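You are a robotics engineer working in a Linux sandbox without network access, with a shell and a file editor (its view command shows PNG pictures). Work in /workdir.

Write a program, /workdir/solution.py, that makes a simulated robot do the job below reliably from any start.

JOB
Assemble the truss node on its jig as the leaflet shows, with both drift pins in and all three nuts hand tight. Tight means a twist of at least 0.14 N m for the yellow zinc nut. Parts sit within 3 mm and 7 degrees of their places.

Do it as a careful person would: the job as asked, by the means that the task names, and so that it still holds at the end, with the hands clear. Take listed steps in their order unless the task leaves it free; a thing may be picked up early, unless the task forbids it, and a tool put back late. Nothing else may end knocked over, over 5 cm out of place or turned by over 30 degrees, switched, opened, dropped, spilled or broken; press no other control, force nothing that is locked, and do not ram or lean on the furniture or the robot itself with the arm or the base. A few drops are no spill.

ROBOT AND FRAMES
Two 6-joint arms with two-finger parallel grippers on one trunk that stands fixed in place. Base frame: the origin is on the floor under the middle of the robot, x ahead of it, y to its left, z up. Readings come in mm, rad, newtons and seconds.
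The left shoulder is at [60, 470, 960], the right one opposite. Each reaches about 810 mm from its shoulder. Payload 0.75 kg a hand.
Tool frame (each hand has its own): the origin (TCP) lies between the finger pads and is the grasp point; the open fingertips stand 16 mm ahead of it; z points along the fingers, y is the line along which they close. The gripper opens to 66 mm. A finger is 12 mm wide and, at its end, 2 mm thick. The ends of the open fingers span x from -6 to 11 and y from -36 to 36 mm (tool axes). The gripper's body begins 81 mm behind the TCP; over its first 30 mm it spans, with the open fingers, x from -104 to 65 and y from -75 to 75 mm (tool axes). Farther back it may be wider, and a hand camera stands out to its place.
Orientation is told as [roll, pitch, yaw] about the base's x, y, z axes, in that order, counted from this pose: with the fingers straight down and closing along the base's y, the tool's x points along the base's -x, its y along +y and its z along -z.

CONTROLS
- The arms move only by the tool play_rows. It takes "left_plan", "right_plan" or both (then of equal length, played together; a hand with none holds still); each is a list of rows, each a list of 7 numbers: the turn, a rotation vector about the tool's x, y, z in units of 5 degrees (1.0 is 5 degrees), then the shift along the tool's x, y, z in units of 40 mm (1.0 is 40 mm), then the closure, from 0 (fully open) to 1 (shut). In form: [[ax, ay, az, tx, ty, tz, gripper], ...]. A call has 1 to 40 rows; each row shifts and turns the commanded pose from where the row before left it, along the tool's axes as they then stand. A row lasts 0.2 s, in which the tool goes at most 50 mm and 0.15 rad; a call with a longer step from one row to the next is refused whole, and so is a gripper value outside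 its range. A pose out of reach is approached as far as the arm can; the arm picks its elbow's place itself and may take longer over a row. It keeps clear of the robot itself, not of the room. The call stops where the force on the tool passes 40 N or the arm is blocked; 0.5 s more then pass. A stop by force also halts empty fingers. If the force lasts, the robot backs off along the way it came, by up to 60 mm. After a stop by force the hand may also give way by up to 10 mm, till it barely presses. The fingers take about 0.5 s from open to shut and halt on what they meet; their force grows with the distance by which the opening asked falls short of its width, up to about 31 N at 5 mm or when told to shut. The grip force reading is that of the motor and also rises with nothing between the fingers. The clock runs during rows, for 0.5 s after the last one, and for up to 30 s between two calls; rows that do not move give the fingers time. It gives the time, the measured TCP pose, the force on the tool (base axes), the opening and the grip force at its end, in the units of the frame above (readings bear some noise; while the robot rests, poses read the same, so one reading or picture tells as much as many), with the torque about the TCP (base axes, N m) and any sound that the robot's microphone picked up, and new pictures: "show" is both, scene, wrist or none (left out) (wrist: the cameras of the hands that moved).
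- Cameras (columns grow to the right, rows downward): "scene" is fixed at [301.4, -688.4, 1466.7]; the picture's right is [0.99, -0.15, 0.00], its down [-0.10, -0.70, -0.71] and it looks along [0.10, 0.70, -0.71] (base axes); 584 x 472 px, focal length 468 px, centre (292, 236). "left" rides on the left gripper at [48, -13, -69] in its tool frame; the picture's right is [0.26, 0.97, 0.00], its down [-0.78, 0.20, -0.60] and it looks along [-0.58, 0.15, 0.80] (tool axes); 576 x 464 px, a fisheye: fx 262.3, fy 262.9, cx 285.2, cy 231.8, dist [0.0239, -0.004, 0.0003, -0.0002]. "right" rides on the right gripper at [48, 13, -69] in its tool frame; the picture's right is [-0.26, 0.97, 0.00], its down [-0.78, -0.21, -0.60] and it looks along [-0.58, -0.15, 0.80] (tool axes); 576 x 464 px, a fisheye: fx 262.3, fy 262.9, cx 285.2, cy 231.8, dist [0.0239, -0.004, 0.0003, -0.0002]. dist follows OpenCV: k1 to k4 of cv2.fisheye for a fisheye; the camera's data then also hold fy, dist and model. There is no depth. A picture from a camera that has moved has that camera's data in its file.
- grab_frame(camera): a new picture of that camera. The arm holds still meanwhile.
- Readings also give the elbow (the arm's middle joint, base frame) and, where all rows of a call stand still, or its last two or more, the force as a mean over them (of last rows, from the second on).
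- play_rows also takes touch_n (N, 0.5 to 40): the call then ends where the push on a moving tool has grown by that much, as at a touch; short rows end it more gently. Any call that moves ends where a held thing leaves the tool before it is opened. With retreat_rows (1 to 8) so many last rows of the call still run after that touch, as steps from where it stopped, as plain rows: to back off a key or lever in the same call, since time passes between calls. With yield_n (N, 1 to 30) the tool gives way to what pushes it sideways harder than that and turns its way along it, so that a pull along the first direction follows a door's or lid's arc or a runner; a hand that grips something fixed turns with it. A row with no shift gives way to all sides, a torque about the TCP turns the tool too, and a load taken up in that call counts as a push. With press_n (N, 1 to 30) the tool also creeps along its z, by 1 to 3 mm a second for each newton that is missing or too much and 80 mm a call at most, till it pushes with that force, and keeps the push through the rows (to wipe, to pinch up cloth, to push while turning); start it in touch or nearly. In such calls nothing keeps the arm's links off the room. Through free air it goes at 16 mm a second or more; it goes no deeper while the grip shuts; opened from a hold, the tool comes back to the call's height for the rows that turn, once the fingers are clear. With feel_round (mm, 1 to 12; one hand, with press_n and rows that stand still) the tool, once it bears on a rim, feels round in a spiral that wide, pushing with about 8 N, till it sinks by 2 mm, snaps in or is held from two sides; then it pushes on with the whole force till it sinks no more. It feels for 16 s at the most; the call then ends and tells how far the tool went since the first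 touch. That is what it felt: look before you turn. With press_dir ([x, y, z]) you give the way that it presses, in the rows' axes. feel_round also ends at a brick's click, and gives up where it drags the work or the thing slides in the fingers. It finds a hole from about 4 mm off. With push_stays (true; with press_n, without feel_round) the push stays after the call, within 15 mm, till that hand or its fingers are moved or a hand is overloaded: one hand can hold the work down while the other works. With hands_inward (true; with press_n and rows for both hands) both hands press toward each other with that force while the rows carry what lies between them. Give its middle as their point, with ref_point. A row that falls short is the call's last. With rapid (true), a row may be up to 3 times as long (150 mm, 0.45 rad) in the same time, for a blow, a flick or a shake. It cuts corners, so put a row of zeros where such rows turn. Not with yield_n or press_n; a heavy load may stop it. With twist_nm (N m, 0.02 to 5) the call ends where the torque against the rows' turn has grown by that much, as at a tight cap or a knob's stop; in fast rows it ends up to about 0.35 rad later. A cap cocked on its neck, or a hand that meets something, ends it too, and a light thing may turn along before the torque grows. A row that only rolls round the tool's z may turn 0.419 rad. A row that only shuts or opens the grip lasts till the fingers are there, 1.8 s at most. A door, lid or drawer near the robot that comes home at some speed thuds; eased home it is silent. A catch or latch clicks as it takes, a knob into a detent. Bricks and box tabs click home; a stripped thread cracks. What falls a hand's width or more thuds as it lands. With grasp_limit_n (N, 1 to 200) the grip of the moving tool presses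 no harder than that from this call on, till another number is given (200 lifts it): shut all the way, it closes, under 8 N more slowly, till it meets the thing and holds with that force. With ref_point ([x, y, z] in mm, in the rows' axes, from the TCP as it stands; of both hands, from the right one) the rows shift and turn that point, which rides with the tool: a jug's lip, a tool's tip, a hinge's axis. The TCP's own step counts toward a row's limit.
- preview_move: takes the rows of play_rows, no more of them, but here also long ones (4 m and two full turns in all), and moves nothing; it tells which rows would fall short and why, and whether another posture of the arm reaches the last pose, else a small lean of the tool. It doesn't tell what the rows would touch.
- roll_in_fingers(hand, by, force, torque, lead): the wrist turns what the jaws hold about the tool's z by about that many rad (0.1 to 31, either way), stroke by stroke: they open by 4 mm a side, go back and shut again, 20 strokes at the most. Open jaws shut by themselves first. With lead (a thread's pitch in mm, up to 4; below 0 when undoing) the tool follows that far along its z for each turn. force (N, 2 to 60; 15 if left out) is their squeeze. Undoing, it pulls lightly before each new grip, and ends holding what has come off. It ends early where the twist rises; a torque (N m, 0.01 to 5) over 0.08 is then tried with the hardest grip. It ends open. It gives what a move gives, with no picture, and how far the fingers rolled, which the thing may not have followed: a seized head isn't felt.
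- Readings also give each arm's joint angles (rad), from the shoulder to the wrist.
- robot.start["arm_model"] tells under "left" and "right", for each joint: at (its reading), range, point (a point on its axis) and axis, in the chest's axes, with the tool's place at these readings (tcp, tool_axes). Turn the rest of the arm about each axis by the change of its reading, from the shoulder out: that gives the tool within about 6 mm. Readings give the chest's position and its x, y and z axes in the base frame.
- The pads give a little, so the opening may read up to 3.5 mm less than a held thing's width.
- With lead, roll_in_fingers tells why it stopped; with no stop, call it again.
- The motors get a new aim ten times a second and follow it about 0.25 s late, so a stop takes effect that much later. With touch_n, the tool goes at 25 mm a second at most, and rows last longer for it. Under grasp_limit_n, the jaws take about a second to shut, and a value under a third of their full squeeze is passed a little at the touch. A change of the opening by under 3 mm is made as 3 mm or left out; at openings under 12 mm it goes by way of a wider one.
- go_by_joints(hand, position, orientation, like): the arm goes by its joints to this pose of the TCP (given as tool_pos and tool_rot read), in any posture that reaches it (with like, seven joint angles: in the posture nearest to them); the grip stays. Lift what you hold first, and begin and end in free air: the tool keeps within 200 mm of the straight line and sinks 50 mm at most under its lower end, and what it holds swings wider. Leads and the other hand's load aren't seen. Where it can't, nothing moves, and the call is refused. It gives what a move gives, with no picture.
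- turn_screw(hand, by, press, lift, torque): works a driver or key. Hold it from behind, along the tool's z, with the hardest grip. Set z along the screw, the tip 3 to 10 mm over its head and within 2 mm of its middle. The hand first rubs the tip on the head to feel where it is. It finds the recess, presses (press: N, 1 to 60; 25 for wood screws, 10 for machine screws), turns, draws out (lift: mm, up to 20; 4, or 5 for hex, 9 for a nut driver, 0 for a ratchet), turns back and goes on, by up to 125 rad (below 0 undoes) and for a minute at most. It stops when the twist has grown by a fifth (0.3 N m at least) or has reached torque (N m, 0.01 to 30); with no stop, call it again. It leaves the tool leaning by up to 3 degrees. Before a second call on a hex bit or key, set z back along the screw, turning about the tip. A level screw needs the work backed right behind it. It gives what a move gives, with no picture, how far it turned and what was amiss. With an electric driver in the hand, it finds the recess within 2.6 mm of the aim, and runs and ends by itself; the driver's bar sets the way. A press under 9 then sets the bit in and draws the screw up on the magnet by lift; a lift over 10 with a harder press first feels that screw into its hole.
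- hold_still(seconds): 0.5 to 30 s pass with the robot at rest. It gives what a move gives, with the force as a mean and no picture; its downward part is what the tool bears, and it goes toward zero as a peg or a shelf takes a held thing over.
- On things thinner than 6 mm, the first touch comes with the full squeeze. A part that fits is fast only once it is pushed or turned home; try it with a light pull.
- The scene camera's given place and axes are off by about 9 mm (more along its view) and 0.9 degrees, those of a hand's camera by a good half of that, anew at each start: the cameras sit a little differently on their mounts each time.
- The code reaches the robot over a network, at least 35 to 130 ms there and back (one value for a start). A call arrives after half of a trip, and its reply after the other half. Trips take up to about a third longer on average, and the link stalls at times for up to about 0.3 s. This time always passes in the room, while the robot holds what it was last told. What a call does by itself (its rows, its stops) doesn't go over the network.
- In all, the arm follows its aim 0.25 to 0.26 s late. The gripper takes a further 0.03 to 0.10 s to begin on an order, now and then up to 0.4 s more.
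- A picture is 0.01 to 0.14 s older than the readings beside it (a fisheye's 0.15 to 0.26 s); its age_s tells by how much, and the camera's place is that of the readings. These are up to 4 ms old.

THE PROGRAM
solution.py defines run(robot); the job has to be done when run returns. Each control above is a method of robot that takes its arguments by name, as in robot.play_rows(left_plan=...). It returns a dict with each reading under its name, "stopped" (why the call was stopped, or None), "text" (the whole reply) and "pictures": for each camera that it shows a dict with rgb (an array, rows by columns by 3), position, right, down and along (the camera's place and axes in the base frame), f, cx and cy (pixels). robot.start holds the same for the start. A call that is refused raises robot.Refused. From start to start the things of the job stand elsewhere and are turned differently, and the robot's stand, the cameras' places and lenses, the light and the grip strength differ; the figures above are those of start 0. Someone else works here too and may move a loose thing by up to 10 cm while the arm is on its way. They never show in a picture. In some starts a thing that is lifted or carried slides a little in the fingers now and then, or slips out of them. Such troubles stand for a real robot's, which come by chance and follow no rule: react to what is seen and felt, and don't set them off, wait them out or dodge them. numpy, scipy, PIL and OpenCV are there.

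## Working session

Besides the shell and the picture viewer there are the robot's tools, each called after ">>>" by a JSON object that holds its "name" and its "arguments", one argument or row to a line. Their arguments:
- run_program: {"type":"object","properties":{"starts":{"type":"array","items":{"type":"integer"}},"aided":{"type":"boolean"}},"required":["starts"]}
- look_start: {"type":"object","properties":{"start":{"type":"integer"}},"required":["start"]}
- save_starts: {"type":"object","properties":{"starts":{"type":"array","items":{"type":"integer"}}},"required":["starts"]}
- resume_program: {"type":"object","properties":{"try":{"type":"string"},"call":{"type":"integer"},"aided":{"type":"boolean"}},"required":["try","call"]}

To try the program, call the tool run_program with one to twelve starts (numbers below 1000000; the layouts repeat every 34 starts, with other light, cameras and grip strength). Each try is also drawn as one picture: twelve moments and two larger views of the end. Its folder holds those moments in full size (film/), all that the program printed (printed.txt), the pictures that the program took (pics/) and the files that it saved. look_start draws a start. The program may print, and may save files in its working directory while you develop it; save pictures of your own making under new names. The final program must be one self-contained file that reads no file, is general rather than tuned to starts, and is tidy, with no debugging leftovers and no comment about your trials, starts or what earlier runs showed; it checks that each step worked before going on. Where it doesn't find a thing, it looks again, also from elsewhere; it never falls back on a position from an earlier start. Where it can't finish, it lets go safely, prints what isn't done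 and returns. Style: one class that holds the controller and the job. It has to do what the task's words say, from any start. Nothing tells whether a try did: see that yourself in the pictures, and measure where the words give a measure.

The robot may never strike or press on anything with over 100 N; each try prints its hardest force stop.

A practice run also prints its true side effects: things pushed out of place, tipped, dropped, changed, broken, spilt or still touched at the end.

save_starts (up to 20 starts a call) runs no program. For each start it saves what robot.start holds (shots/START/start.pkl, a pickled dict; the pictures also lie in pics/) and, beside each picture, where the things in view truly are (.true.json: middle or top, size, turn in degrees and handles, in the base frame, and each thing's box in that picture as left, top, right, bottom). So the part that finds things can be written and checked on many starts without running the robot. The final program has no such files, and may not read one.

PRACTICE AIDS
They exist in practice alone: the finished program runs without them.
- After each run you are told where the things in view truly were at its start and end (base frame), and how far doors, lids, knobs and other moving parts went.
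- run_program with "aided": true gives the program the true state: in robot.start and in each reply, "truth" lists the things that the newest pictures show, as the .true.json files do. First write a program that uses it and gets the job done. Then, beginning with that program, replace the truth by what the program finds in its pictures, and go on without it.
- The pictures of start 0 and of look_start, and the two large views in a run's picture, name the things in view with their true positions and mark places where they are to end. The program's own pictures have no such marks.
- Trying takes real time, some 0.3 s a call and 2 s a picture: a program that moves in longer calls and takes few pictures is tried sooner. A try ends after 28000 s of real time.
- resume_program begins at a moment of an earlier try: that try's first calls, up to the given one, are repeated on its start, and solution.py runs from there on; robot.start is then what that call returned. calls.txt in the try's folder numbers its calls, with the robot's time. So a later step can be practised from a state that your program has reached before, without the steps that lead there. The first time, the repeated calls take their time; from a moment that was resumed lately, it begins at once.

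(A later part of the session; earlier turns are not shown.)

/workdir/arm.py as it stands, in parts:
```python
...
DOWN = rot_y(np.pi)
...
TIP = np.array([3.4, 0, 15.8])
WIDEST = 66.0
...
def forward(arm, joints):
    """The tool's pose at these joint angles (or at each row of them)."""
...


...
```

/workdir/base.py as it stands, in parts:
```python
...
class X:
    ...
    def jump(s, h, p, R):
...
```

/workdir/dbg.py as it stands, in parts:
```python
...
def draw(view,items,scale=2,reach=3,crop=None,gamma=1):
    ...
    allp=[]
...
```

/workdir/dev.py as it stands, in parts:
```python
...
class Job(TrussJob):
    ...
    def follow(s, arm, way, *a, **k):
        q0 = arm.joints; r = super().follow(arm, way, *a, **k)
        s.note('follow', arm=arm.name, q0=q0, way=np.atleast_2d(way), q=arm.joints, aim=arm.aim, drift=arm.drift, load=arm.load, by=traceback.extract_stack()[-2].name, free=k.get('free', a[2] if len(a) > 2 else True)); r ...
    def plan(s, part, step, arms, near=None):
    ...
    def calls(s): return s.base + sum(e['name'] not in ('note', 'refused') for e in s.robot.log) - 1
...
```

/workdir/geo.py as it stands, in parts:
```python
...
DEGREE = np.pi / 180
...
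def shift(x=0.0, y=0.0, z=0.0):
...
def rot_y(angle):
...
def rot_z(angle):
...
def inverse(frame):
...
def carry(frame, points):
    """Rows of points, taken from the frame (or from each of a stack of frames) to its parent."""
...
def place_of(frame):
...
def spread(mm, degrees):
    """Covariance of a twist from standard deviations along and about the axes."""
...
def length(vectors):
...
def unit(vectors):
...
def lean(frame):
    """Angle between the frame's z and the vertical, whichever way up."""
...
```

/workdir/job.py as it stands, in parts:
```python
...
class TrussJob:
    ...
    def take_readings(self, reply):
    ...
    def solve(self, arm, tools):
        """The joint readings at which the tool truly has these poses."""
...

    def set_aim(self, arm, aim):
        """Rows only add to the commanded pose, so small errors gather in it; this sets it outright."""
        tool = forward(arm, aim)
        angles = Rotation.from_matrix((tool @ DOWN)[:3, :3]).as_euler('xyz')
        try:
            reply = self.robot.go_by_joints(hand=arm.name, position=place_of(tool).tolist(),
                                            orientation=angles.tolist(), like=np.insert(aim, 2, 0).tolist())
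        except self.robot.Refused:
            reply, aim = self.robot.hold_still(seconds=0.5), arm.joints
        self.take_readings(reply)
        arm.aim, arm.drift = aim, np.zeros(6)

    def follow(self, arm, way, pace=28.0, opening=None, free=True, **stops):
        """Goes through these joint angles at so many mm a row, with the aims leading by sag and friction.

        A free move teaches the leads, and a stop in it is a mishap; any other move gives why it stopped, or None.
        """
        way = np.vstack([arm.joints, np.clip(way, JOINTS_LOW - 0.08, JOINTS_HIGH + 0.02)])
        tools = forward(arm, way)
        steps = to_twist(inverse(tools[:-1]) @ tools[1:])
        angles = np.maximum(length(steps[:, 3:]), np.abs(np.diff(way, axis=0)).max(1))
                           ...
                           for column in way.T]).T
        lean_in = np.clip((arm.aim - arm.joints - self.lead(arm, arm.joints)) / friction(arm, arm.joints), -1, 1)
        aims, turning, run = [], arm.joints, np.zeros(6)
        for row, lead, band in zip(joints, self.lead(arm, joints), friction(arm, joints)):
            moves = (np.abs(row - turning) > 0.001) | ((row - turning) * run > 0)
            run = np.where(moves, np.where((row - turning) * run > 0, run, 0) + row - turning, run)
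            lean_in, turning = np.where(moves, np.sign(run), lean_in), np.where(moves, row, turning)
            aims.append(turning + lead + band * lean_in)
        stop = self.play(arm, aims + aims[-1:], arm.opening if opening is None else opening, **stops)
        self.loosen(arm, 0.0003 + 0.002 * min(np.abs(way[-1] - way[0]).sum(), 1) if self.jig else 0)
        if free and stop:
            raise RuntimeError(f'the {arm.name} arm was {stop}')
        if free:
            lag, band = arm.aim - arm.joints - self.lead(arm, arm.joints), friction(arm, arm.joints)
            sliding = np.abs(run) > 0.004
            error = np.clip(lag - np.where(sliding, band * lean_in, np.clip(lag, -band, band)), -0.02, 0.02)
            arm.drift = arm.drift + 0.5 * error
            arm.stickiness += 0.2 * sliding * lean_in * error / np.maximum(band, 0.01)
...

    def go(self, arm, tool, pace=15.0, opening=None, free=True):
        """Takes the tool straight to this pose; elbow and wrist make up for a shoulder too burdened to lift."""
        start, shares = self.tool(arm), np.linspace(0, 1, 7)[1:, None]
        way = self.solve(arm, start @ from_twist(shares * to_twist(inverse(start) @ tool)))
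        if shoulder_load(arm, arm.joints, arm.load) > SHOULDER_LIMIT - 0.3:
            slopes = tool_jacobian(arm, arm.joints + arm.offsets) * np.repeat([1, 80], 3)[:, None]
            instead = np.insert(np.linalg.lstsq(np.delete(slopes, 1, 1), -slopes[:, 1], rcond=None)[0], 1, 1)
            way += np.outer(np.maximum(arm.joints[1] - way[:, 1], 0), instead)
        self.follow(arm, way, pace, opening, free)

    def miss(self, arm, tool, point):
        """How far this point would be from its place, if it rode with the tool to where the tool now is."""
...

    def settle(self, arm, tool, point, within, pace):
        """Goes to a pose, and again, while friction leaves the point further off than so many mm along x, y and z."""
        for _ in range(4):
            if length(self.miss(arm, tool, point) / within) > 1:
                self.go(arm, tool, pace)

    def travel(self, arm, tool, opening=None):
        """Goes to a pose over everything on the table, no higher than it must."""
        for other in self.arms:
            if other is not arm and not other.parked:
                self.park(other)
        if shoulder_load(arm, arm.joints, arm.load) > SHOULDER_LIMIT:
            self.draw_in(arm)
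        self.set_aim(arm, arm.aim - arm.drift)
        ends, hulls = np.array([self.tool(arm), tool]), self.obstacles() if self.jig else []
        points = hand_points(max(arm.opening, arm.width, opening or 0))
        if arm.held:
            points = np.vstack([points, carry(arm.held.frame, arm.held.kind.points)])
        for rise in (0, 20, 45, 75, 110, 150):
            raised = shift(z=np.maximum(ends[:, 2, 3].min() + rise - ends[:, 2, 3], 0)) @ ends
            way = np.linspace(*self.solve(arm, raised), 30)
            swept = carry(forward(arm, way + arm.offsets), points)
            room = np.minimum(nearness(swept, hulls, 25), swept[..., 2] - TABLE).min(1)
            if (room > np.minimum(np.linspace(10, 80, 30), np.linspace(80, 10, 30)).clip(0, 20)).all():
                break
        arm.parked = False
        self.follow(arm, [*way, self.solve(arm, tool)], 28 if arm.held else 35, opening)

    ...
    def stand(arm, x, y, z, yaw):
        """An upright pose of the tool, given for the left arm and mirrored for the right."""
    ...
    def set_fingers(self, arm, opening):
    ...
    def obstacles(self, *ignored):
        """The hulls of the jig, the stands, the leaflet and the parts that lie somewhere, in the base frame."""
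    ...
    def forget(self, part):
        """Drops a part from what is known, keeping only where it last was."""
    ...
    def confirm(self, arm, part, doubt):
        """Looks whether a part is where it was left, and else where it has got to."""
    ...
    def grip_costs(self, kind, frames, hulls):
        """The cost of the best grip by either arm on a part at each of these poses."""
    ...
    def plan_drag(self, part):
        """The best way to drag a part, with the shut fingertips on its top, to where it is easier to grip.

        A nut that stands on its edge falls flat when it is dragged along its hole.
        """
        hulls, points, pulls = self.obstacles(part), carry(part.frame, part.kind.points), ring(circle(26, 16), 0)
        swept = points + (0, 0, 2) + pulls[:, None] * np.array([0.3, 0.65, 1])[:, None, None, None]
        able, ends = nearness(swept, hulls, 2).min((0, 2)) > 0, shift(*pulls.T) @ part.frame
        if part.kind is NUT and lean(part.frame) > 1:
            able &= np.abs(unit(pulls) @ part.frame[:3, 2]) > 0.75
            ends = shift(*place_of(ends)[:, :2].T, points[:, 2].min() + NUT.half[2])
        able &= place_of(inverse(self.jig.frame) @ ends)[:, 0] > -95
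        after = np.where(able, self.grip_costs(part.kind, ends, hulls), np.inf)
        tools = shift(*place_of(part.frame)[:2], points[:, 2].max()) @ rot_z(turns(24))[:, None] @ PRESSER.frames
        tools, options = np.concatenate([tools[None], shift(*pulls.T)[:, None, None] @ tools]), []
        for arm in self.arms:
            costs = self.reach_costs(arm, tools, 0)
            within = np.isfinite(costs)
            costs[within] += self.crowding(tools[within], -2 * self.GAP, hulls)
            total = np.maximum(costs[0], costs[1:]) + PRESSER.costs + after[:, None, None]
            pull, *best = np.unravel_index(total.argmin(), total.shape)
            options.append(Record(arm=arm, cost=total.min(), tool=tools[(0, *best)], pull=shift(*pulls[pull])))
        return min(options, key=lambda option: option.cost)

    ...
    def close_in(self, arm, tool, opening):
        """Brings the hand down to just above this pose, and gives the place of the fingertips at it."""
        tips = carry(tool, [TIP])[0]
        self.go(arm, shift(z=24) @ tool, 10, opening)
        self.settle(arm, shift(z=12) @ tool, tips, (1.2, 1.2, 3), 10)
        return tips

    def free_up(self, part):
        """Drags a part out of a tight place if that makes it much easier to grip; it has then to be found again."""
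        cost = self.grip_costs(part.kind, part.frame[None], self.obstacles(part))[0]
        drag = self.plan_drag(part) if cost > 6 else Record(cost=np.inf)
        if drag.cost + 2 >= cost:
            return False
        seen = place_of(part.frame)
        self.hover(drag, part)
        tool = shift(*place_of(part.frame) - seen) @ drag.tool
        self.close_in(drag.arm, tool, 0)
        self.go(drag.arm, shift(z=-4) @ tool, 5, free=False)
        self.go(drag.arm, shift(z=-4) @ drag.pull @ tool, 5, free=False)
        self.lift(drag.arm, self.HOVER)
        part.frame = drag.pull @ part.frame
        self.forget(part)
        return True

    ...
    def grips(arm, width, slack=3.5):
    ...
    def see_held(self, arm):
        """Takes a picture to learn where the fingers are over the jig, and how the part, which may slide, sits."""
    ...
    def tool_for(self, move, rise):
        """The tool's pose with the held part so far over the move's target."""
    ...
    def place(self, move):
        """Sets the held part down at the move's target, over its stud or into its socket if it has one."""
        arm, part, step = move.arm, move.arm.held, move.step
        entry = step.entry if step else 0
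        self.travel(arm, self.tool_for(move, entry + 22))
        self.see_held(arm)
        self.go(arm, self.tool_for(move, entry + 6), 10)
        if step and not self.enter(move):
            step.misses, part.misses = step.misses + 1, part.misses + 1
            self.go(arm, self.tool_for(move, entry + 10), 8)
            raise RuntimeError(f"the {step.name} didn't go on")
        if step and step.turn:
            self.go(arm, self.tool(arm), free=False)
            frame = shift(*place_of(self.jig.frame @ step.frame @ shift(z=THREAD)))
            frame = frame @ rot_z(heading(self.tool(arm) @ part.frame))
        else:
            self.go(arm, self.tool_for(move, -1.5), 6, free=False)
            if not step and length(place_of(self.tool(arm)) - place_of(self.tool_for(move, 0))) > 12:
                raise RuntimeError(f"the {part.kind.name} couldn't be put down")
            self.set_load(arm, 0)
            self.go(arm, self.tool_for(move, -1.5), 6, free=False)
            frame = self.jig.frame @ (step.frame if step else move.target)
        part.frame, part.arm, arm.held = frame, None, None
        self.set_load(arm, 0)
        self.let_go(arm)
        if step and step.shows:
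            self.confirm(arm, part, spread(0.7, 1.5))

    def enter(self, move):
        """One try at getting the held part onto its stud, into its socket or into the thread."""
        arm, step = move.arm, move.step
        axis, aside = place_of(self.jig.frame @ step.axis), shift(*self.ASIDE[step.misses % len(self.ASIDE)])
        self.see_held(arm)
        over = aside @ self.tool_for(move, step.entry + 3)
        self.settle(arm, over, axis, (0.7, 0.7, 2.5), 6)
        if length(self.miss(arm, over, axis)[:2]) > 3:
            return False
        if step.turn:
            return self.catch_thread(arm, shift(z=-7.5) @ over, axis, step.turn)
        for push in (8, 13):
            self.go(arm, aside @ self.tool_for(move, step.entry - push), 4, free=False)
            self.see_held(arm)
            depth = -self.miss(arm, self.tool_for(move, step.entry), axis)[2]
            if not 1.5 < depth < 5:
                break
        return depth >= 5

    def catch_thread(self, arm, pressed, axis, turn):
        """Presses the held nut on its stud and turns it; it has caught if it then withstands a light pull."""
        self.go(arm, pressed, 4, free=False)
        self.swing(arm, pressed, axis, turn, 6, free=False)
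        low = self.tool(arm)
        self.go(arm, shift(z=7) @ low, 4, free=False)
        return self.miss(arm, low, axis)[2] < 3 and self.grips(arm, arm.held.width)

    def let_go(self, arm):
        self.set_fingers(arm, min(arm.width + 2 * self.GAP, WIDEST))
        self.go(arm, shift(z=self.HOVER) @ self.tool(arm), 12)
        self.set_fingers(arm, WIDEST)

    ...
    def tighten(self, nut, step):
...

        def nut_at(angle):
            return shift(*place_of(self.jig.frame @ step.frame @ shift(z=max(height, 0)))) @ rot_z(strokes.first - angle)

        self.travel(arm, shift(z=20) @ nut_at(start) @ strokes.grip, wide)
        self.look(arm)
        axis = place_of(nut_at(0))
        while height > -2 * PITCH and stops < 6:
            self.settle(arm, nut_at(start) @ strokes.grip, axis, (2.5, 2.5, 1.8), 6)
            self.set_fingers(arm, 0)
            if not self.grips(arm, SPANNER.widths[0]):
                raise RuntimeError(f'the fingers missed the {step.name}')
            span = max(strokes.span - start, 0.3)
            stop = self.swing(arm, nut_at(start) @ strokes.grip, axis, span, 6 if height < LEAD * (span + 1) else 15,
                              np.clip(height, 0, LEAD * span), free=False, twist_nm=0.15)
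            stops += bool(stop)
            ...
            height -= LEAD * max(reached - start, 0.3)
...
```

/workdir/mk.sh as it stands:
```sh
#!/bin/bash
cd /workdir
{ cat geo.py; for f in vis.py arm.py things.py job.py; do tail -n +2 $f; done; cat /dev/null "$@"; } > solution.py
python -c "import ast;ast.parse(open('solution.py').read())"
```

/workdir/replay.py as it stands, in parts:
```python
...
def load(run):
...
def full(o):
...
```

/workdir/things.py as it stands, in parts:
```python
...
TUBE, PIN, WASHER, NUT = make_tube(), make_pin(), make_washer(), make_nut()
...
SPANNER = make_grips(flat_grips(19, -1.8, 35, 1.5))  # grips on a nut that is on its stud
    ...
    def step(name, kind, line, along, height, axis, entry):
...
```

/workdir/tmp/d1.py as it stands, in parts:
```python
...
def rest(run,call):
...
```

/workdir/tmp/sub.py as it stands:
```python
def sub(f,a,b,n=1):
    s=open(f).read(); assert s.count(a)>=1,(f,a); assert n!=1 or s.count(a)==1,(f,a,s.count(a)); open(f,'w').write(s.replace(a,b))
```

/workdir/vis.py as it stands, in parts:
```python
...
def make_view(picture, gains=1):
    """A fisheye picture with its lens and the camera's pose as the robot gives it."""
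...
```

```bash
cd /workdir && python show.py 031_start97 0 58 | cut -c1-190 | grep -v "   jig" | grep -v "   parts"| head -30;  python show.py 031_start67 490 640 -q| cut -c1-190 | grep -v "   jig" | grep -v "   parts"| head -40
```

```text
== tube strut call 0 index 0
   drag {'kind': 'nut', 'arm': 'left', 'cost': np.float64(4.52), 'pull': array([18., 18.,  0.]), 'toolz': array([ 0.45, -0.45, -0.77]), 'took': 0.4}
   inspect nut v33 share 0.84 n 74 change [-0.42  1.39  0.87] at [587.38  14.3  757.34] onjig [223.75 -13.75  17.21] yaw -49.8 lean 0.1
   go close_in miss [0.36 1.09 0.54] turn [ 0.02  0.06 -0.02] z 803.7
   go settle miss [-0.55 -0.02  0.28] turn [ 0.03  0.22 -0.03] z 791.7
   go free_up miss [ 2.26 -1.41  3.12] turn [-0.29 -0.61  0.04] z 775.7
   go free_up miss [ 0.09 -0.19 -0.26] turn [ 0.09 -0.14  0.15] z 775.7
   go lift miss [0.22 0.51 0.34] turn [-0.05  0.11  0.01] z 820.5
== tube strut call 38 index 38
   drag {'kind': 'nut', 'arm': 'left', 'cost': np.float64(inf), 'pull': array([26.,  0.,  0.]), 'toolz': array([ 0.87,  0.  , -0.5 ]), 'took': 0.2}
   noplan {'kind': 'nut'}
   mishap {}
== tube strut call 44 index 44
   drag {'kind': 'nut', 'arm': 'left', 'cost': np.float64(inf), 'pull': array([26.,  0.,  0.]), 'toolz': array([ 0.87,  0.  , -0.5 ]), 'took': 0.2}
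   noplan {'kind': 'nut'}
   mishap {}
== tube strut call 50 index 50
   drag {'kind': 'nut', 'arm': 'left', 'cost': np.float64(inf), 'pull': array([26.,  0.,  0.]), 'toolz': array([ 0.87,  0.  , -0.5 ]), 'took': 0.2}
   noplan {'kind': 'nut'}
   mishap {}
== tube strut call 56 index 56
   held nut v490 share 0.78 n 61 change [-0.03 -0.03  0.1 ] [-0.05  0.09 -0.1 ] w 20.8
494 play_rows go/follow/follow/play 7 t 1045.5 right [372.5, -39.2, 816.9] w 0.0 F [-2.3, -2.1, 2.2] stopped in row 4 (right hand): the held thing left the tool; the commanded pose is now th
   enter {'ok': False, 'misses': 0}
   mishap {}
== right nut call 499 index 499
   drag {'kind': 'nut', 'arm': 'right', 'cost': np.float64(0.89), 'pull': array([ -0., -26.,   0.]), 'toolz': array([ 0.13,  0.22, -0.97]), 'took': 2.6}
   inspect nut v508 share 0.58 n 47 change [-0.68  1.01 -0.59] at [476.21  -7.37 760.  ] onjig [161.08 -36.6   19.62] yaw -159.3 lean 85.2
== right nut call 514 index 514
   drag {'kind': 'nut', 'arm': 'right', 'cost': np.float64(0.8), 'pull': array([ -0., -26.,   0.]), 'toolz': array([ 0.13,  0.22, -0.97]), 'took': 2.4}
   inspect nut v523 share 0.57 n 48 change [ 0.35  0.48 -1.47] at [476.62  -6.96 759.99] onjig [161.5  -36.18  19.6 ] yaw -158.8 lean 85.9
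== right nut call 531 index 531
   drag {'kind': 'nut', 'arm': 'right', 'cost': np.float64(0.7), 'pull': array([ -0., -26.,   0.]), 'toolz': array([ 0.13,  0.22, -0.97]), 'took': 2.3}
   inspect nut v540 share 0.62 n 52 change [-0.18  0.9  -1.66] at [476.46  -7.05 760.76] onjig [161.34 -36.27  20.36] yaw -158.4 lean 85.2
== right nut call 545 index 545
   plan nut held False right cost 6.38 -> right nut [ 67.18 -67.18  52.  ] toolz [-0.3   0.72 -0.63] took 0.4
   inspect nut v554 share 0.77 n 69 change [ 0.03 -2.23  1.51] at [477.55  -8.83 762.03] onjig [162.46 -38.03  21.64] yaw -163.1 lean 89.4
   plan nut held False right cost 8.79 -> right nut [ 67.18 -67.18  52.  ] toolz [-0.16  0.54 -0.83] took 0.4
   held nut v562 share 0.80 n 61 change [ 0.09  0.16 -0.49] [ 0.02 -0.28  0.34] w 20.8
   plan nut held True right cost 0.82 -> right nut [ 67.18 -67.18  52.  ] toolz [ 0. -0.  1.] took 0.0
   held nut v565 share 0.82 n 62 change [-0.32 -0.07  0.34] [0.   0.81 0.07] w 20.8
   held nut v567 share 0.76 n 58 change [-0.01 -0.01  0.03] [-0.03 -0.15 -0.04] w 20.8
   enter {'ok': True, 'misses': 1}
   inspect nut v576 share 0.72 n 57 change [-0.08  0.11  0.09] at [382.09 -37.52 802.47] onjig [ 67.09 -67.06  62.1 ] yaw -125.3 lean 0.4
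== right nut call 576 index 576
   strokes {'arm': 'right', 'cost': np.float64(0.84), 'tilt': 0, 'span': 240}
624 play_rows swing/follow/follow/play 34 t 1385.5 right [381.0, -40.6, 805.4] w 18.2 F [0.5, 1.3, 0.3] stopped in row 23 (right hand): the torque grew by the amount asked; the commanded pos
   proof {'twist': np.float64(0.43), 'width': 18.5}
   inspect nut v634 share 0.31 n 23 change [-0.16  0.17 -0.71] at [382.02 -37.47 791.67] onjig [ 67.02 -67.01  51.29] yaw -33.7 lean 0.0
```

```bash
cd /workdir && python show.py 031_start67 505 545 | cut -c1-190 | grep "go "; python show.py 031_start97 38 39 | grep parts | grep -o "('nut[^)]*)" ; python - <<'E'
from replay import *
ims=[]
for run,idx in (('031_start97',(41,44)),('031_start67',(508,540))):
    log=load(run); calls=[e for e in log if e['name']!='note']
    for i in idx:
        o=full(calls[i]['o']); v=make_view(list(o['pictures'].values())[0])
        fr=next(e['frame'] for e in log if e.get('what')=='jig' and e['view']==i)
        if run[-2:]=='97':
            f=[f for k,f,s in [e for e in log if e.get('what')=='parts'][1]['parts'] if k=='nut'][-1]; print(f.round(2), lean(f)/DEGREE)
        else: f=next(e['frame'] for e in log if e.get('what')=='inspect' and e['view']==i)
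        ims.append(draw(v,[(NUT.shape,inverse(fr)@f)],3.5,crop=110,gamma=.8))
cv2.imwrite('tmp/o.png',np.hstack(ims))
E
```

```text
   go close_in miss [-0.08 -0.01 -1.52] turn [-0.22 -0.07 -0.17] z 811.1
   go settle miss [ 0.84  1.03 -0.04] turn [ 0.03 -0.24 -0.05] z 799.1
   go settle miss [-0.21  0.49  2.58] turn [-0.01 -0.16 -0.06] z 799.1
   go free_up miss [1.06 1.25 6.11] turn [ 0.2  -0.67 -0.17] z 783.1
   go free_up miss [0.29 1.62 3.04] turn [ 0.04 -0.25  0.11] z 783.1
   go lift miss [0.26 0.9  2.62] turn [-0.01 -0.22  0.16] z 831.2
   go close_in miss [1.24 0.14 1.62] turn [-0.03 -0.02 -0.14] z 811.1
   go settle miss [-0.97 -1.96 -0.09] turn [-0.09 -0.14  0.1 ] z 799.1
   go settle miss [-1.38 -2.06 -2.99] turn [-0.17  0.13  0.1 ] z 799.1
   go settle miss [-1.1   0.05 -2.1 ] turn [0.   0.33 0.14] z 799.1
   go settle miss [0.41 2.24 3.54] turn [ 0.01 -0.55  0.1 ] z 799.1
   go free_up miss [-0.63  2.63  6.01] turn [-0.25 -0.53  0.09] z 783.1
   go free_up miss [ 0.23 -0.1   1.67] turn [-0.21  0.12 -0.23] z 783.1
   go lift miss [0.99 1.82 1.74] turn [-0.07 -0.12 -0.05] z 829.8
   go close_in miss [0.09 0.14 0.57] turn [-0.03 -0.34 -0.07] z 811.8
   go settle miss [-0.56 -0.89  1.14] turn [0.03 0.24 0.  ] z 799.8
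   go free_up miss [-2.27  6.47  5.06] turn [-0.38 -0.87 -0.44] z 783.8
   go free_up miss [-0.19  1.79  3.18] turn [ 0.03 -0.58  0.12] z 783.8
   go lift miss [0.47 0.04 1.7 ] turn [ 0.19 -0.29  0.04] z 832.0
[[ -0.21   0.6    0.77 596.26]
 [ -0.95  -0.33  -0.    13.77]
 [  0.25  -0.73   0.64 749.4 ]
 [  0.     0.     0.     1.  ]] 50.248382779969255
[[ -0.21   0.6    0.77 596.26]
 [ -0.95  -0.33  -0.    13.77]
 [  0.25  -0.73   0.64 749.4 ]
 [  0.     0.     0.     1.  ]] 50.248382779969255
```

View /workdir/tmp/o.png

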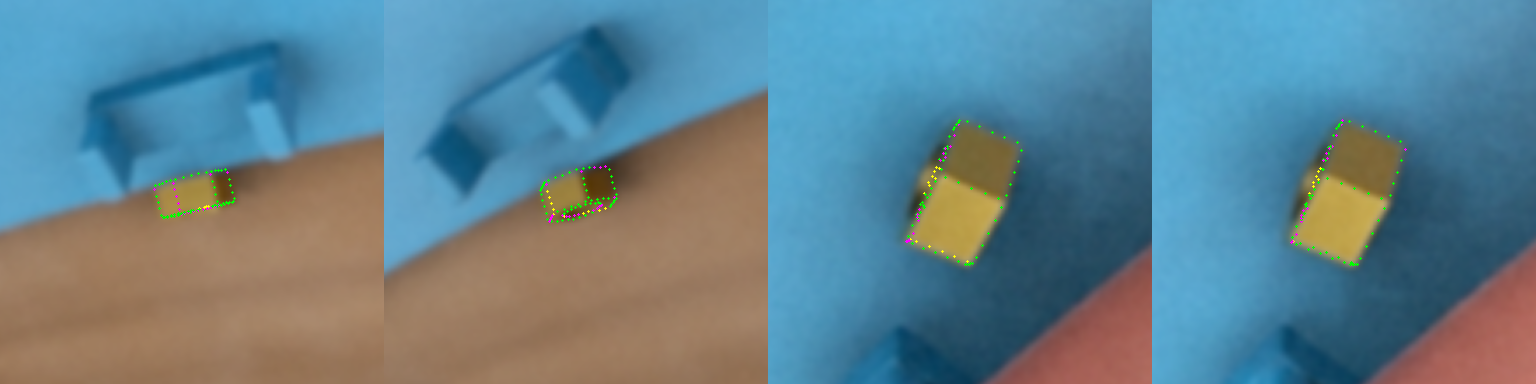

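```bash
cd /workdir && cat > tmp/fine.py <<'E'


import pickle
class X(TrussJob):
    exact = False
    def play(s, arm, aims, opening, **k):
        if not s.exact: return super().play(arm, aims, opening, **k)
        d = arm.drift; s.set_aim(arm, aims[-1]); arm.drift = d
def run(robot):
    j = X(robot); out = []; rng = np.random.default_rng(1); arm = j.arms[1]
    for a in j.arms: j.set_aim(a, j.solve(a, j.stand(a, *j.PARKING)))
    for r, tilt in ((585, 0), (560, 5), (440, 0)):
        base = shift(*(arm.shoulder[:2] + r * np.array([0.75, 0.66])), 880) @ rot_z(0.72) @ rot_y(-tilt * DEGREE) @ DOWN
        j.exact = False; j.travel(arm, base)
        for mode in ('rows', 'exact'):
            j.exact = mode == 'exact'; j.set_aim(arm, arm.aim - arm.drift)
            for n in range(8):
                tool = shift(*rng.normal(0, 3, 3)) @ base; tip = carry(tool, [TIP])[0]; m = []
                j.go(arm, shift(z=12) @ tool, 10)
                for k in range(4):
                    j.go(arm, tool, 6); m.append(j.miss(arm, tool, tip))
                j.go(arm, shift(z=-5) @ tool, 4); m.append(j.miss(arm, shift(z=-5) @ tool, tip))
                out.append((r, mode, arm.joints, np.array(m)))
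        # repeatability of one approach
        for mode in ('rep_rows', 'rep_exact'):
            j.exact = mode == 'rep_exact'; j.set_aim(arm, arm.aim - arm.drift)
            j.go(arm, shift(z=12) @ base, 10); up = arm.aim; j.go(arm, base, 6); down = arm.aim; m = []
            for n in range(8):
                j.play(arm, [up, up], WIDEST); j.play(arm, list(np.linspace(up, down, 4)) + [down], WIDEST); m.append(np.r_[j.miss(arm, base, carry(base, [TIP])[0]), (arm.joints - down) * 1000])
            out.append((r, mode, arm.joints, np.array(m)))
    pickle.dump(out, open('probe.pkl', 'wb'))
E
./mk.sh tmp/fine.py
```

```text
(no output)
```

>>> {"name": "run_program", "arguments": {
  "starts": [0,1]
}}

```text
start 0: the program ran to its end; ended at 489 s after 416 calls; force stops 0; side effects: none; picture: runs/032_start0/film.png
truly, at the start (base frame, mm): long flat brace middle [318.0, 353.0, 765.0], turned -98.0 degrees; short flat brace middle [402.0, 341.0, 765.0], turned -98.0 degrees; tube strut middle [624.0, 260.0, 757.0], turned 4.0 degrees; drift pin middle [476.0, -295.0, 792.0], turned -95.0 degrees; drift pin middle [469.0, -374.0, 792.0], turned -95.0 degrees; large washer middle [393.0, -269.0, 759.0], turned -95.0 degrees; large washer middle [388.0, -327.0, 759.0], turned -95.0 degrees; large washer middle [383.0, -384.0, 759.0], turned -95.0 degrees; yellow zinc nut middle [495.0, -41.0, 757.0], turned -89.0 degrees; yellow zinc nut middle [626.0, -175.0, 745.0], turned -173.0 degrees; yellow zinc nut middle [529.0, -93.0, 757.0], turned 176.0 degrees; brace rest middle [402.0, 341.0, 750.0], turned -98.0 degrees; fixings holder middle [390.0, -327.0, 760.0], turned -95.0 degrees
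truly, at the end (base frame, mm): long flat brace middle [318.0, 353.0, 765.0], turned -98.0 degrees; short flat brace middle [402.0, 341.0, 765.0], turned -98.0 degrees; tube strut middle [624.0, 260.0, 757.0], turned 4.0 degrees; drift pin middle [476.0, -295.0, 792.0], turned -95.0 degrees; drift pin middle [469.0, -374.0, 792.0], turned -95.0 degrees; large washer middle [393.0, -269.0, 759.0], turned -95.0 degrees; large washer middle [388.0, -327.0, 759.0], turned -95.0 degrees; large washer middle [383.0, -384.0, 759.0], turned -95.0 degrees; yellow zinc nut middle [495.0, -41.0, 757.0], turned -89.0 degrees; yellow zinc nut middle [626.0, -175.0, 745.0], turned -173.0 degrees; yellow zinc nut middle [529.0, -93.0, 757.0], turned 176.0 degrees; fixings holder middle [390.0, -327.0, 760.0], turned -95.0 degrees; brace rest middle [402.0, 341.0, 750.0], turned -98.0 degrees; truss node leaflet middle [776.0, 18.0, 873.0], turned -88.0 degrees

start 1: the program ran to its end; ended at 473 s after 416 calls; force stops 0; side effects: none; picture: runs/032_start1/film.png
truly, at the start (base frame, mm): long flat brace middle [394.0, 380.0, 765.0], turned -84.0 degrees; short flat brace middle [478.0, 389.0, 765.0], turned -84.0 degrees; tube strut middle [422.0, 248.0, 757.0], turned 89.0 degrees; drift pin middle [590.0, -222.0, 792.0], turned -90.0 degrees; drift pin middle [590.0, -302.0, 792.0], turned -90.0 degrees; large washer middle [505.0, -204.0, 759.0], turned -90.0 degrees; large washer middle [505.0, -262.0, 759.0], turned -90.0 degrees; large washer middle [505.0, -320.0, 759.0], turned -90.0 degrees; yellow zinc nut middle [576.0, -148.0, 757.0], turned 179.0 degrees; yellow zinc nut middle [334.0, -89.0, 745.0], turned 58.0 degrees; yellow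 zinc nut middle [381.0, -418.0, 745.0], turned 120.0 degrees; fixings holder middle [507.0, -262.0, 760.0], turned -90.0 degrees; brace rest middle [478.0, 389.0, 750.0], turned -84.0 degrees
truly, at the end (base frame, mm): long flat brace middle [394.0, 380.0, 765.0], turned -84.0 degrees; short flat brace middle [478.0, 389.0, 765.0], turned -84.0 degrees; tube strut middle [422.0, 248.0, 757.0], turned 89.0 degrees; drift pin middle [590.0, -222.0, 792.0], turned -90.0 degrees; drift pin middle [590.0, -302.0, 792.0], turned -90.0 degrees; large washer middle [505.0, -204.0, 759.0], turned -90.0 degrees; large washer middle [505.0, -262.0, 759.0], turned -90.0 degrees; large washer middle [505.0, -320.0, 759.0], turned -90.0 degrees; yellow zinc nut middle [576.0, -148.0, 757.0], turned 179.0 degrees; yellow zinc nut middle [334.0, -89.0, 745.0], turned 58.0 degrees; yellow zinc nut middle [381.0, -418.0, 745.0], turned 120.0 degrees; fixings holder middle [507.0, -262.0, 760.0], turned -90.0 degrees; brace rest middle [478.0, 389.0, 750.0], turned -84.0 degrees
```

```bash
cd /workdir && cat > tmp/f6.py <<'E'
from dbg import *
for run in sys.argv[1:]:
    D=pickle.load(open(f'runs/{run}/probe.pkl','rb'))
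    for key in dict.fromkeys((r,m) for r,m,*_ in D):
        M=np.array([x[3] for x in D if x[:2]==key]); q=next(x[2] for x in D if x[:2]==key)
        if key[1][:3]=='rep': print(run,key,'sd',M[0].std(0),'mean',M[0].mean(0)[:3])
        else: print(run,key,'q2 %.2f'%q[2],'lat',np.sqrt((M[...,:2]**2).sum(-1).mean(0)),'z',np.sqrt((M[...,2]**2).mean(0)))
E
python tmp/f6.py 032_start0 032_start1
```

```text
032_start0 (585, 'rows') q2 0.52 lat [1.04 1.39 0.68 0.91 1.12] z [3.5  3.44 2.15 1.53 2.83]
032_start0 (585, 'exact') q2 0.70 lat [1.83 0.79 1.66 0.94 0.78] z [1.98 2.11 2.3  2.29 2.45]
032_start0 (585, 'rep_rows') sd [0.28 0.18 0.45 0.24 4.76 8.46 0.87 6.4  0.19] mean [1.77 0.36 6.13]
032_start0 (585, 'rep_exact') sd [0.32 0.24 1.44 0.23 2.34 4.27 1.36 3.08 0.1 ] mean [0.42 0.67 1.54]
032_start0 (560, 'rows') q2 1.00 lat [1.17 1.54 1.01 1.04 0.84] z [1.27 1.09 0.84 1.01 1.51]
032_start0 (560, 'exact') q2 1.03 lat [0.52 0.99 0.71 0.71 0.71] z [0.68 1.27 0.98 1.04 1.03]
032_start0 (560, 'rep_rows') sd [0.54 0.27 0.55 0.34 2.15 4.23 0.8  2.57 1.01] mean [ 0.37 -0.03  0.26]
032_start0 (560, 'rep_exact') sd [0.34 0.16 0.18 0.58 1.59 3.05 0.06 3.18 1.22] mean [-0.1   0.39  1.83]
032_start0 (440, 'rows') q2 1.65 lat [1.03 0.88 1.23 0.48 0.75] z [0.75 0.48 1.68 0.81 1.24]
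032_start0 (440, 'exact') q2 1.65 lat [0.54 1.1  0.83 0.97 0.8 ] z [0.66 1.26 0.76 0.76 0.74]
032_start0 (440, 'rep_rows') sd [0.31 0.74 0.55 1.4  1.13 1.92 1.37 1.74 2.36] mean [-0.55  0.44 -0.58]
032_start0 (440, 'rep_exact') sd [0.27 0.21 0.22 0.29 1.86 2.26 1.1  2.05 2.43] mean [ 1.   -0.51  0.64]
032_start1 (585, 'rows') q2 0.50 lat [1.62 1.72 1.58 1.31 1.75] z [3.2  4.31 2.63 1.54 3.48]
032_start1 (585, 'exact') q2 0.73 lat [1.66 0.99 2.01 1.43 1.55] z [3.34 1.41 4.09 1.64 3.85]
032_start1 (585, 'rep_rows') sd [ 0.51  0.51  2.04  0.73  4.92 10.25  1.07  6.74  1.86] mean [ 0.11 -1.28  0.18]
032_start1 (585, 'rep_exact') sd [0.59 0.33 1.96 0.84 0.63 6.45 1.02 4.42 1.82] mean [-1.27 -0.8  -7.5 ]
032_start1 (560, 'rows') q2 1.00 lat [1.33 1.55 0.94 1.51 1.24] z [2.5  2.08 0.93 3.3  1.28]
032_start1 (560, 'exact') q2 1.02 lat [0.6  1.05 0.6  1.01 0.57] z [1.28 1.84 1.18 1.28 0.78]
032_start1 (560, 'rep_rows') sd [0.43 0.48 1.11 0.75 3.74 5.14 1.5  4.38 2.77] mean [ 1.36 -1.87 -2.09]
032_start1 (560, 'rep_exact') sd [0.13 0.1  0.23 0.23 1.74 3.03 0.62 2.84 1.6 ] mean [-0.36  0.88  1.81]
032_start1 (440, 'rows') q2 1.64 lat [1.02 0.89 0.94 1.09 1.25] z [1.2  1.13 0.66 0.73 1.25]
032_start1 (440, 'exact') q2 1.65 lat [0.46 0.93 0.84 1.27 0.72] z [0.42 0.79 0.18 1.36 0.8 ]
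032_start1 (440, 'rep_rows') sd [0.62 0.59 0.61 1.2  2.42 3.24 2.01 3.31 3.29] mean [-0.63  0.68 -0.19]
032_start1 (440, 'rep_exact') sd [0.25 0.12 0.2  0.63 1.35 2.11 1.15 2.98 2.79] mean [ 0.85 -0.08  0.98]
```

```bash
cd /workdir && python - <<'E'
exec(open('tmp/sub.py').read())
s=open('job.py').read()
a=s.index('    def set_aim(self'); b=s.index('    def follow(self')
s=s[:a]+'''    def jump(self, arm, aim):
        """Sends the motors straight to an aim near by, which is more exact than rows; gives why they stopped, or None."""
        tool = forward(arm, aim)
        angles = Rotation.from_matrix((tool @ DOWN)[:3, :3]).as_euler('xyz')
        try:
            reply = self.robot.go_by_joints(hand=arm.name, position=place_of(tool).tolist(),
                                            orientation=angles.tolist(), like=np.insert(aim, 2, 0).tolist())
        except self.robot.Refused:
            reply = {**self.robot.hold_still(seconds=0.5), 'stopped': 'kept from its aim'}
        self.take_readings(reply)
        arm.aim = arm.joints if reply['stopped'] else aim
        return reply['stopped']

    def set_aim(self, arm, aim):
        """Rows only add to the commanded pose, so small errors gather in it; this clears them."""
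        self.jump(arm, aim)
        arm.drift = np.zeros(6)

'''+s[b:]
open('job.py','w').write(s)
sub('job.py','def follow(self, arm, way, pace=28.0, opening=None, free=True, **stops):','def follow(self, arm, way, pace=28.0, opening=None, free=True, direct=False, **stops):')
sub('job.py','''        stop = self.play(arm, aims + aims[-1:], arm.opening if opening is None else opening, **stops)
''','''        opening = arm.opening if opening is None else opening
        stop = self.jump(arm, aims[-1]) if direct else self.play(arm, aims + aims[-1:], opening, **stops)
''')
sub('job.py','def go(self, arm, tool, pace=15.0, opening=None, free=True):','def go(self, arm, tool, pace=15.0, **options):')
sub('job.py','        self.follow(arm, way, pace, opening, free)\n','        self.follow(arm, way, pace, **options)\n')
s=open('job.py').read()
a=s.index('    def settle(self'); b=s.index('    def travel(self')
s=s[:a]+'''    def settle(self, arm, tool, point, within):
        """Comes down to a pose, and again, while friction leaves the point further off than so many mm along x, y and z.

        The joints stick and jump in small steps, so each try takes a run-up.
        """
        for again in range(5):
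            miss = self.miss(arm, tool, point)
            if length(miss / within) < 1:
                break
            if miss[2] < 6:
                self.go(arm, shift(z=10) @ tool, 8, free=False)
            if not again:
                arm.aim, arm.drift = arm.aim - arm.drift, np.zeros(6)
            self.go(arm, tool, 6, direct=True)

'''+s[b:]
open('job.py','w').write(s)
sub('job.py','''        self.go(arm, shift(z=24) @ tool, 10, opening)
        self.settle(arm, shift(z=12) @ tool, tips, (1.2, 1.2, 3), 10)
''','''        self.go(arm, shift(z=24) @ tool, 10, opening=opening)
        self.settle(arm, shift(z=12) @ tool, tips, (1, 1, 3))
''')
sub('job.py','self.settle(arm, over, axis, (0.7, 0.7, 2.5), 6)','self.settle(arm, over, axis, (0.65, 0.65, 2.5))')
sub('job.py','axis, (2.5, 2.5, 1.8), 6)','axis, (2.5, 2.5, 2))')
sub('job.py','''        self.travel(arm, self.tool_for(move, entry + 22))
        self.see_held(arm)
        self.go(arm, self.tool_for(move, entry + 6), 10)
''','''        self.travel(arm, self.tool_for(move, entry + 26))
        self.see_held(arm)
        self.go(arm, self.tool_for(move, entry + (13 if step else 6)), 10)
''')
# drag
sub('job.py','''        self.go(drag.arm, shift(z=-4) @ tool, 5, free=False)
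        self.go(drag.arm, shift(z=-4) @ drag.pull @ tool, 5, free=False)
''','''        self.follow(drag.arm, self.solve(drag.arm, shift(z=-5) @ np.array([tool, drag.pull @ tool])), 4, free=False)
''')
sub('job.py','''        if part.kind is NUT and lean(part.frame) > 1:
            able &= np.abs(unit(pulls) @ part.frame[:3, 2]) > 0.75
            ends =''','''        if part.kind is NUT and lean(part.frame) > 0.3:
            able &= np.abs(unit(pulls) @ unit(part.frame[:3, 2] * (1, 1, 0))) > 0.75
            ends =''')
sub('job.py','A nut that stands on its edge falls flat','A nut that leans or stands on its edge falls flat')
# a nut that stays on its stud
sub('job.py','''        if step and not self.enter(move):
            step.misses, part.misses = step.misses + 1, part.misses + 1
            self.go(arm, self.tool_for(move, entry + 10), 8)
            raise RuntimeError(f"the {step.name} didn't go on")
''','''        if step and not self.enter(move):
            step.misses, part.misses = step.misses + 1, part.misses + 1
            raise RuntimeError(f"the {step.name} didn't go on")
''')
sub('job.py','''        """Presses the held nut on its stud and turns it; it has caught if it then withstands a light pull."""
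''','''        """Presses the held nut on its stud and turns it; it has caught if a light pull then doesn't take it along."""
''')
sub('job.py','''        self.go(arm, shift(z=7) @ low, 4, free=False)
        return self.miss(arm, low, axis)[2] < 3 and self.grips(arm, arm.held.width)
''','''        self.go(arm, shift(z=6) @ low, 4, free=False)
        if self.miss(arm, low, axis)[2] < 3:
            return True
        self.go(arm, shift(z=16) @ low, 4, free=False)
        return self.miss(arm, low, axis)[2] < 8 or not self.grips(arm, arm.held.width)
''')
sub('job.py','''        if step and step.shows:
            self.confirm(arm, part, spread(0.7, 1.5))
''','''        if step and step.shows:
            self.confirm(arm, part, spread(0.7, 1.5))
''')
sub('job.py','''            if not self.grips(arm, SPANNER.widths[0]):
                raise''','''            if not self.grips(arm, SPANNER.widths[0]):
                self.forget(nut)
                raise''')
sub('job.py','''        self.set_fingers(arm, min(arm.width + 2 * self.GAP, WIDEST))
        self.go(arm, shift(z=self.HOVER)''','''        self.set_fingers(arm, min(width + 2 * self.GAP, WIDEST))
        self.go(arm, shift(z=self.HOVER)''')
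sub('job.py','def let_go(self, arm):','def let_go(self, arm, width):')
sub('job.py','''        self.let_go(arm)
        if step and step.shows''','''        self.let_go(arm, part.width)
        if step and step.shows''')
sub('job.py','''        self.let_go(arm)
        self.confirm(arm, nut''','''        self.let_go(arm, SPANNER.widths[0])
        self.confirm(arm, nut''')
sub('dev.py',"free=k.get('free', a[2] if len(a) > 2 else True))","free=k.get('free', True), direct=k.get('direct'))")
E
cat > tmp/d2.py <<'E'
import sys; sys.path.append('tmp')
from d1 import *
j=rest('031_start97',38); j.lost=None
f=[f for k,f,s in [e for e in load('031_start97') if e.get('what')=='parts'][1]['parts'] if k=='nut'][-1]
p=Record(kind=NUT,frame=f,arm=None,step=None); j.parts.append(p)
d=j.plan_drag(p); print(j.grip_costs(NUT,f[None],j.obstacles(p)),d.cost,d.arm.name,place_of(d.pull),d.tool[:3,2])
E
python tmp/d2.py; grep -n "def place" -A 32 job.py
```

```text
[inf] 10.917756618657327 left [24.02  9.95  0.  ] [ 0.61 -0.35 -0.71]
224:    def place_view(self, view):
225-        """Puts the view where the latest calibration has it."""
226-        arm = view.arm
227-        view.frame = forward(arm, view.joints + arm.offsets) @ arm.camera
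228-        view.fingers = moved_hulls(fingers(view.width).hulls, inverse(arm.camera))
229-        return view
230-
231-    def obstacles(self, *ignored):
232-        """The hulls of the jig, the stands, the leaflet and the parts that lie somewhere, in the base frame."""
233-        bodies = [self.jig] + self.furniture + [part for part in self.parts if not part.arm]
234-        return [hull for body in bodies if not any(body is other for other in ignored)
235-                for hull in moved_hulls(body.kind.shape.hulls, body.frame)]
236-
237-    def blockers(self, view, *bodies):
238-        """What may hide these bodies in this view, in the camera's frame."""
239-        hulls, held = view.fingers + moved_hulls(self.obstacles(*bodies), inverse(view.frame)), view.arm.held
240-        if held and held is not bodies[0]:
241-            hulls += moved_hulls(held.kind.shape.hulls, inverse(view.arm.camera) @ held.frame)
242-        return hulls
243-
244-    def match(self, view, kind, guess, doubt, blockers):
245-        """Fits a shape near a guess in the camera's frame; if that goes badly, its paint is searched for first."""
246-        fit = track(view, kind.shape, guess, doubt, blockers)
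247-        if fit.share < 0.65:
248-            start, _ = climb(evidence, [view], kind, view.frame @ guess, doubt, self.random)
249-            other = track(view, kind.shape, guess, doubt, blockers, start=inverse(view.frame) @ start)
250-            fit = other if other.count > fit.count else fit
251-        return fit
252-
253-    def calibrate(self, view, kind, guess, slope, blockers, least):
254-        """Learns offsets, mounts and the jig's pose from a fit of the fingers or the jig, if enough edges match."""
255-        back = adjoint(inverse(guess))
256-        slope[:, view.arm.camera_slot] = -back
--
775:    def place(self, move):
776-        """Sets the held part down at the move's target, over its stud or into its socket if it has one."""
777-        arm, part, step = move.arm, move.arm.held, move.step
778-        entry = step.entry if step else 0
779-        self.travel(arm, self.tool_for(move, entry + 26))
780-        self.see_held(arm)
781-        self.go(arm, self.tool_for(move, entry + (13 if step else 6)), 10)
782-        if step and not self.enter(move):
783-            step.misses, part.misses = step.misses + 1, part.misses + 1
784-            raise RuntimeError(f"the {step.name} didn't go on")
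785-        if step and step.turn:
786-            self.go(arm, self.tool(arm), free=False)
787-            frame = shift(*place_of(self.jig.frame @ step.frame @ shift(z=THREAD)))
788-            frame = frame @ rot_z(heading(self.tool(arm) @ part.frame))
789-        else:
790-            self.go(arm, self.tool_for(move, -1.5), 6, free=False)
791-            if not step and length(place_of(self.tool(arm)) - place_of(self.tool_for(move, 0))) > 12:
792-                raise RuntimeError(f"the {part.kind.name} couldn't be put down")
793-            self.set_load(arm, 0)
794-            self.go(arm, self.tool_for(move, -1.5), 6, free=False)
795-            frame = self.jig.frame @ (step.frame if step else move.target)
796-        part.frame, part.arm, arm.held = frame, None, None
797-        self.set_load(arm, 0)
798-        self.let_go(arm, part.width)
799-        if step and step.shows:
800-            self.confirm(arm, part, spread(0.7, 1.5))
801-
802-    def enter(self, move):
803-        """One try at getting the held part onto its stud, into its socket or into the thread."""
804-        arm, step = move.arm, move.step
805-        axis, aside = place_of(self.jig.frame @ step.axis), shift(*self.ASIDE[step.misses % len(self.ASIDE)])
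806-        self.see_held(arm)
807-        over = aside @ self.tool_for(move, step.entry + 3)
```

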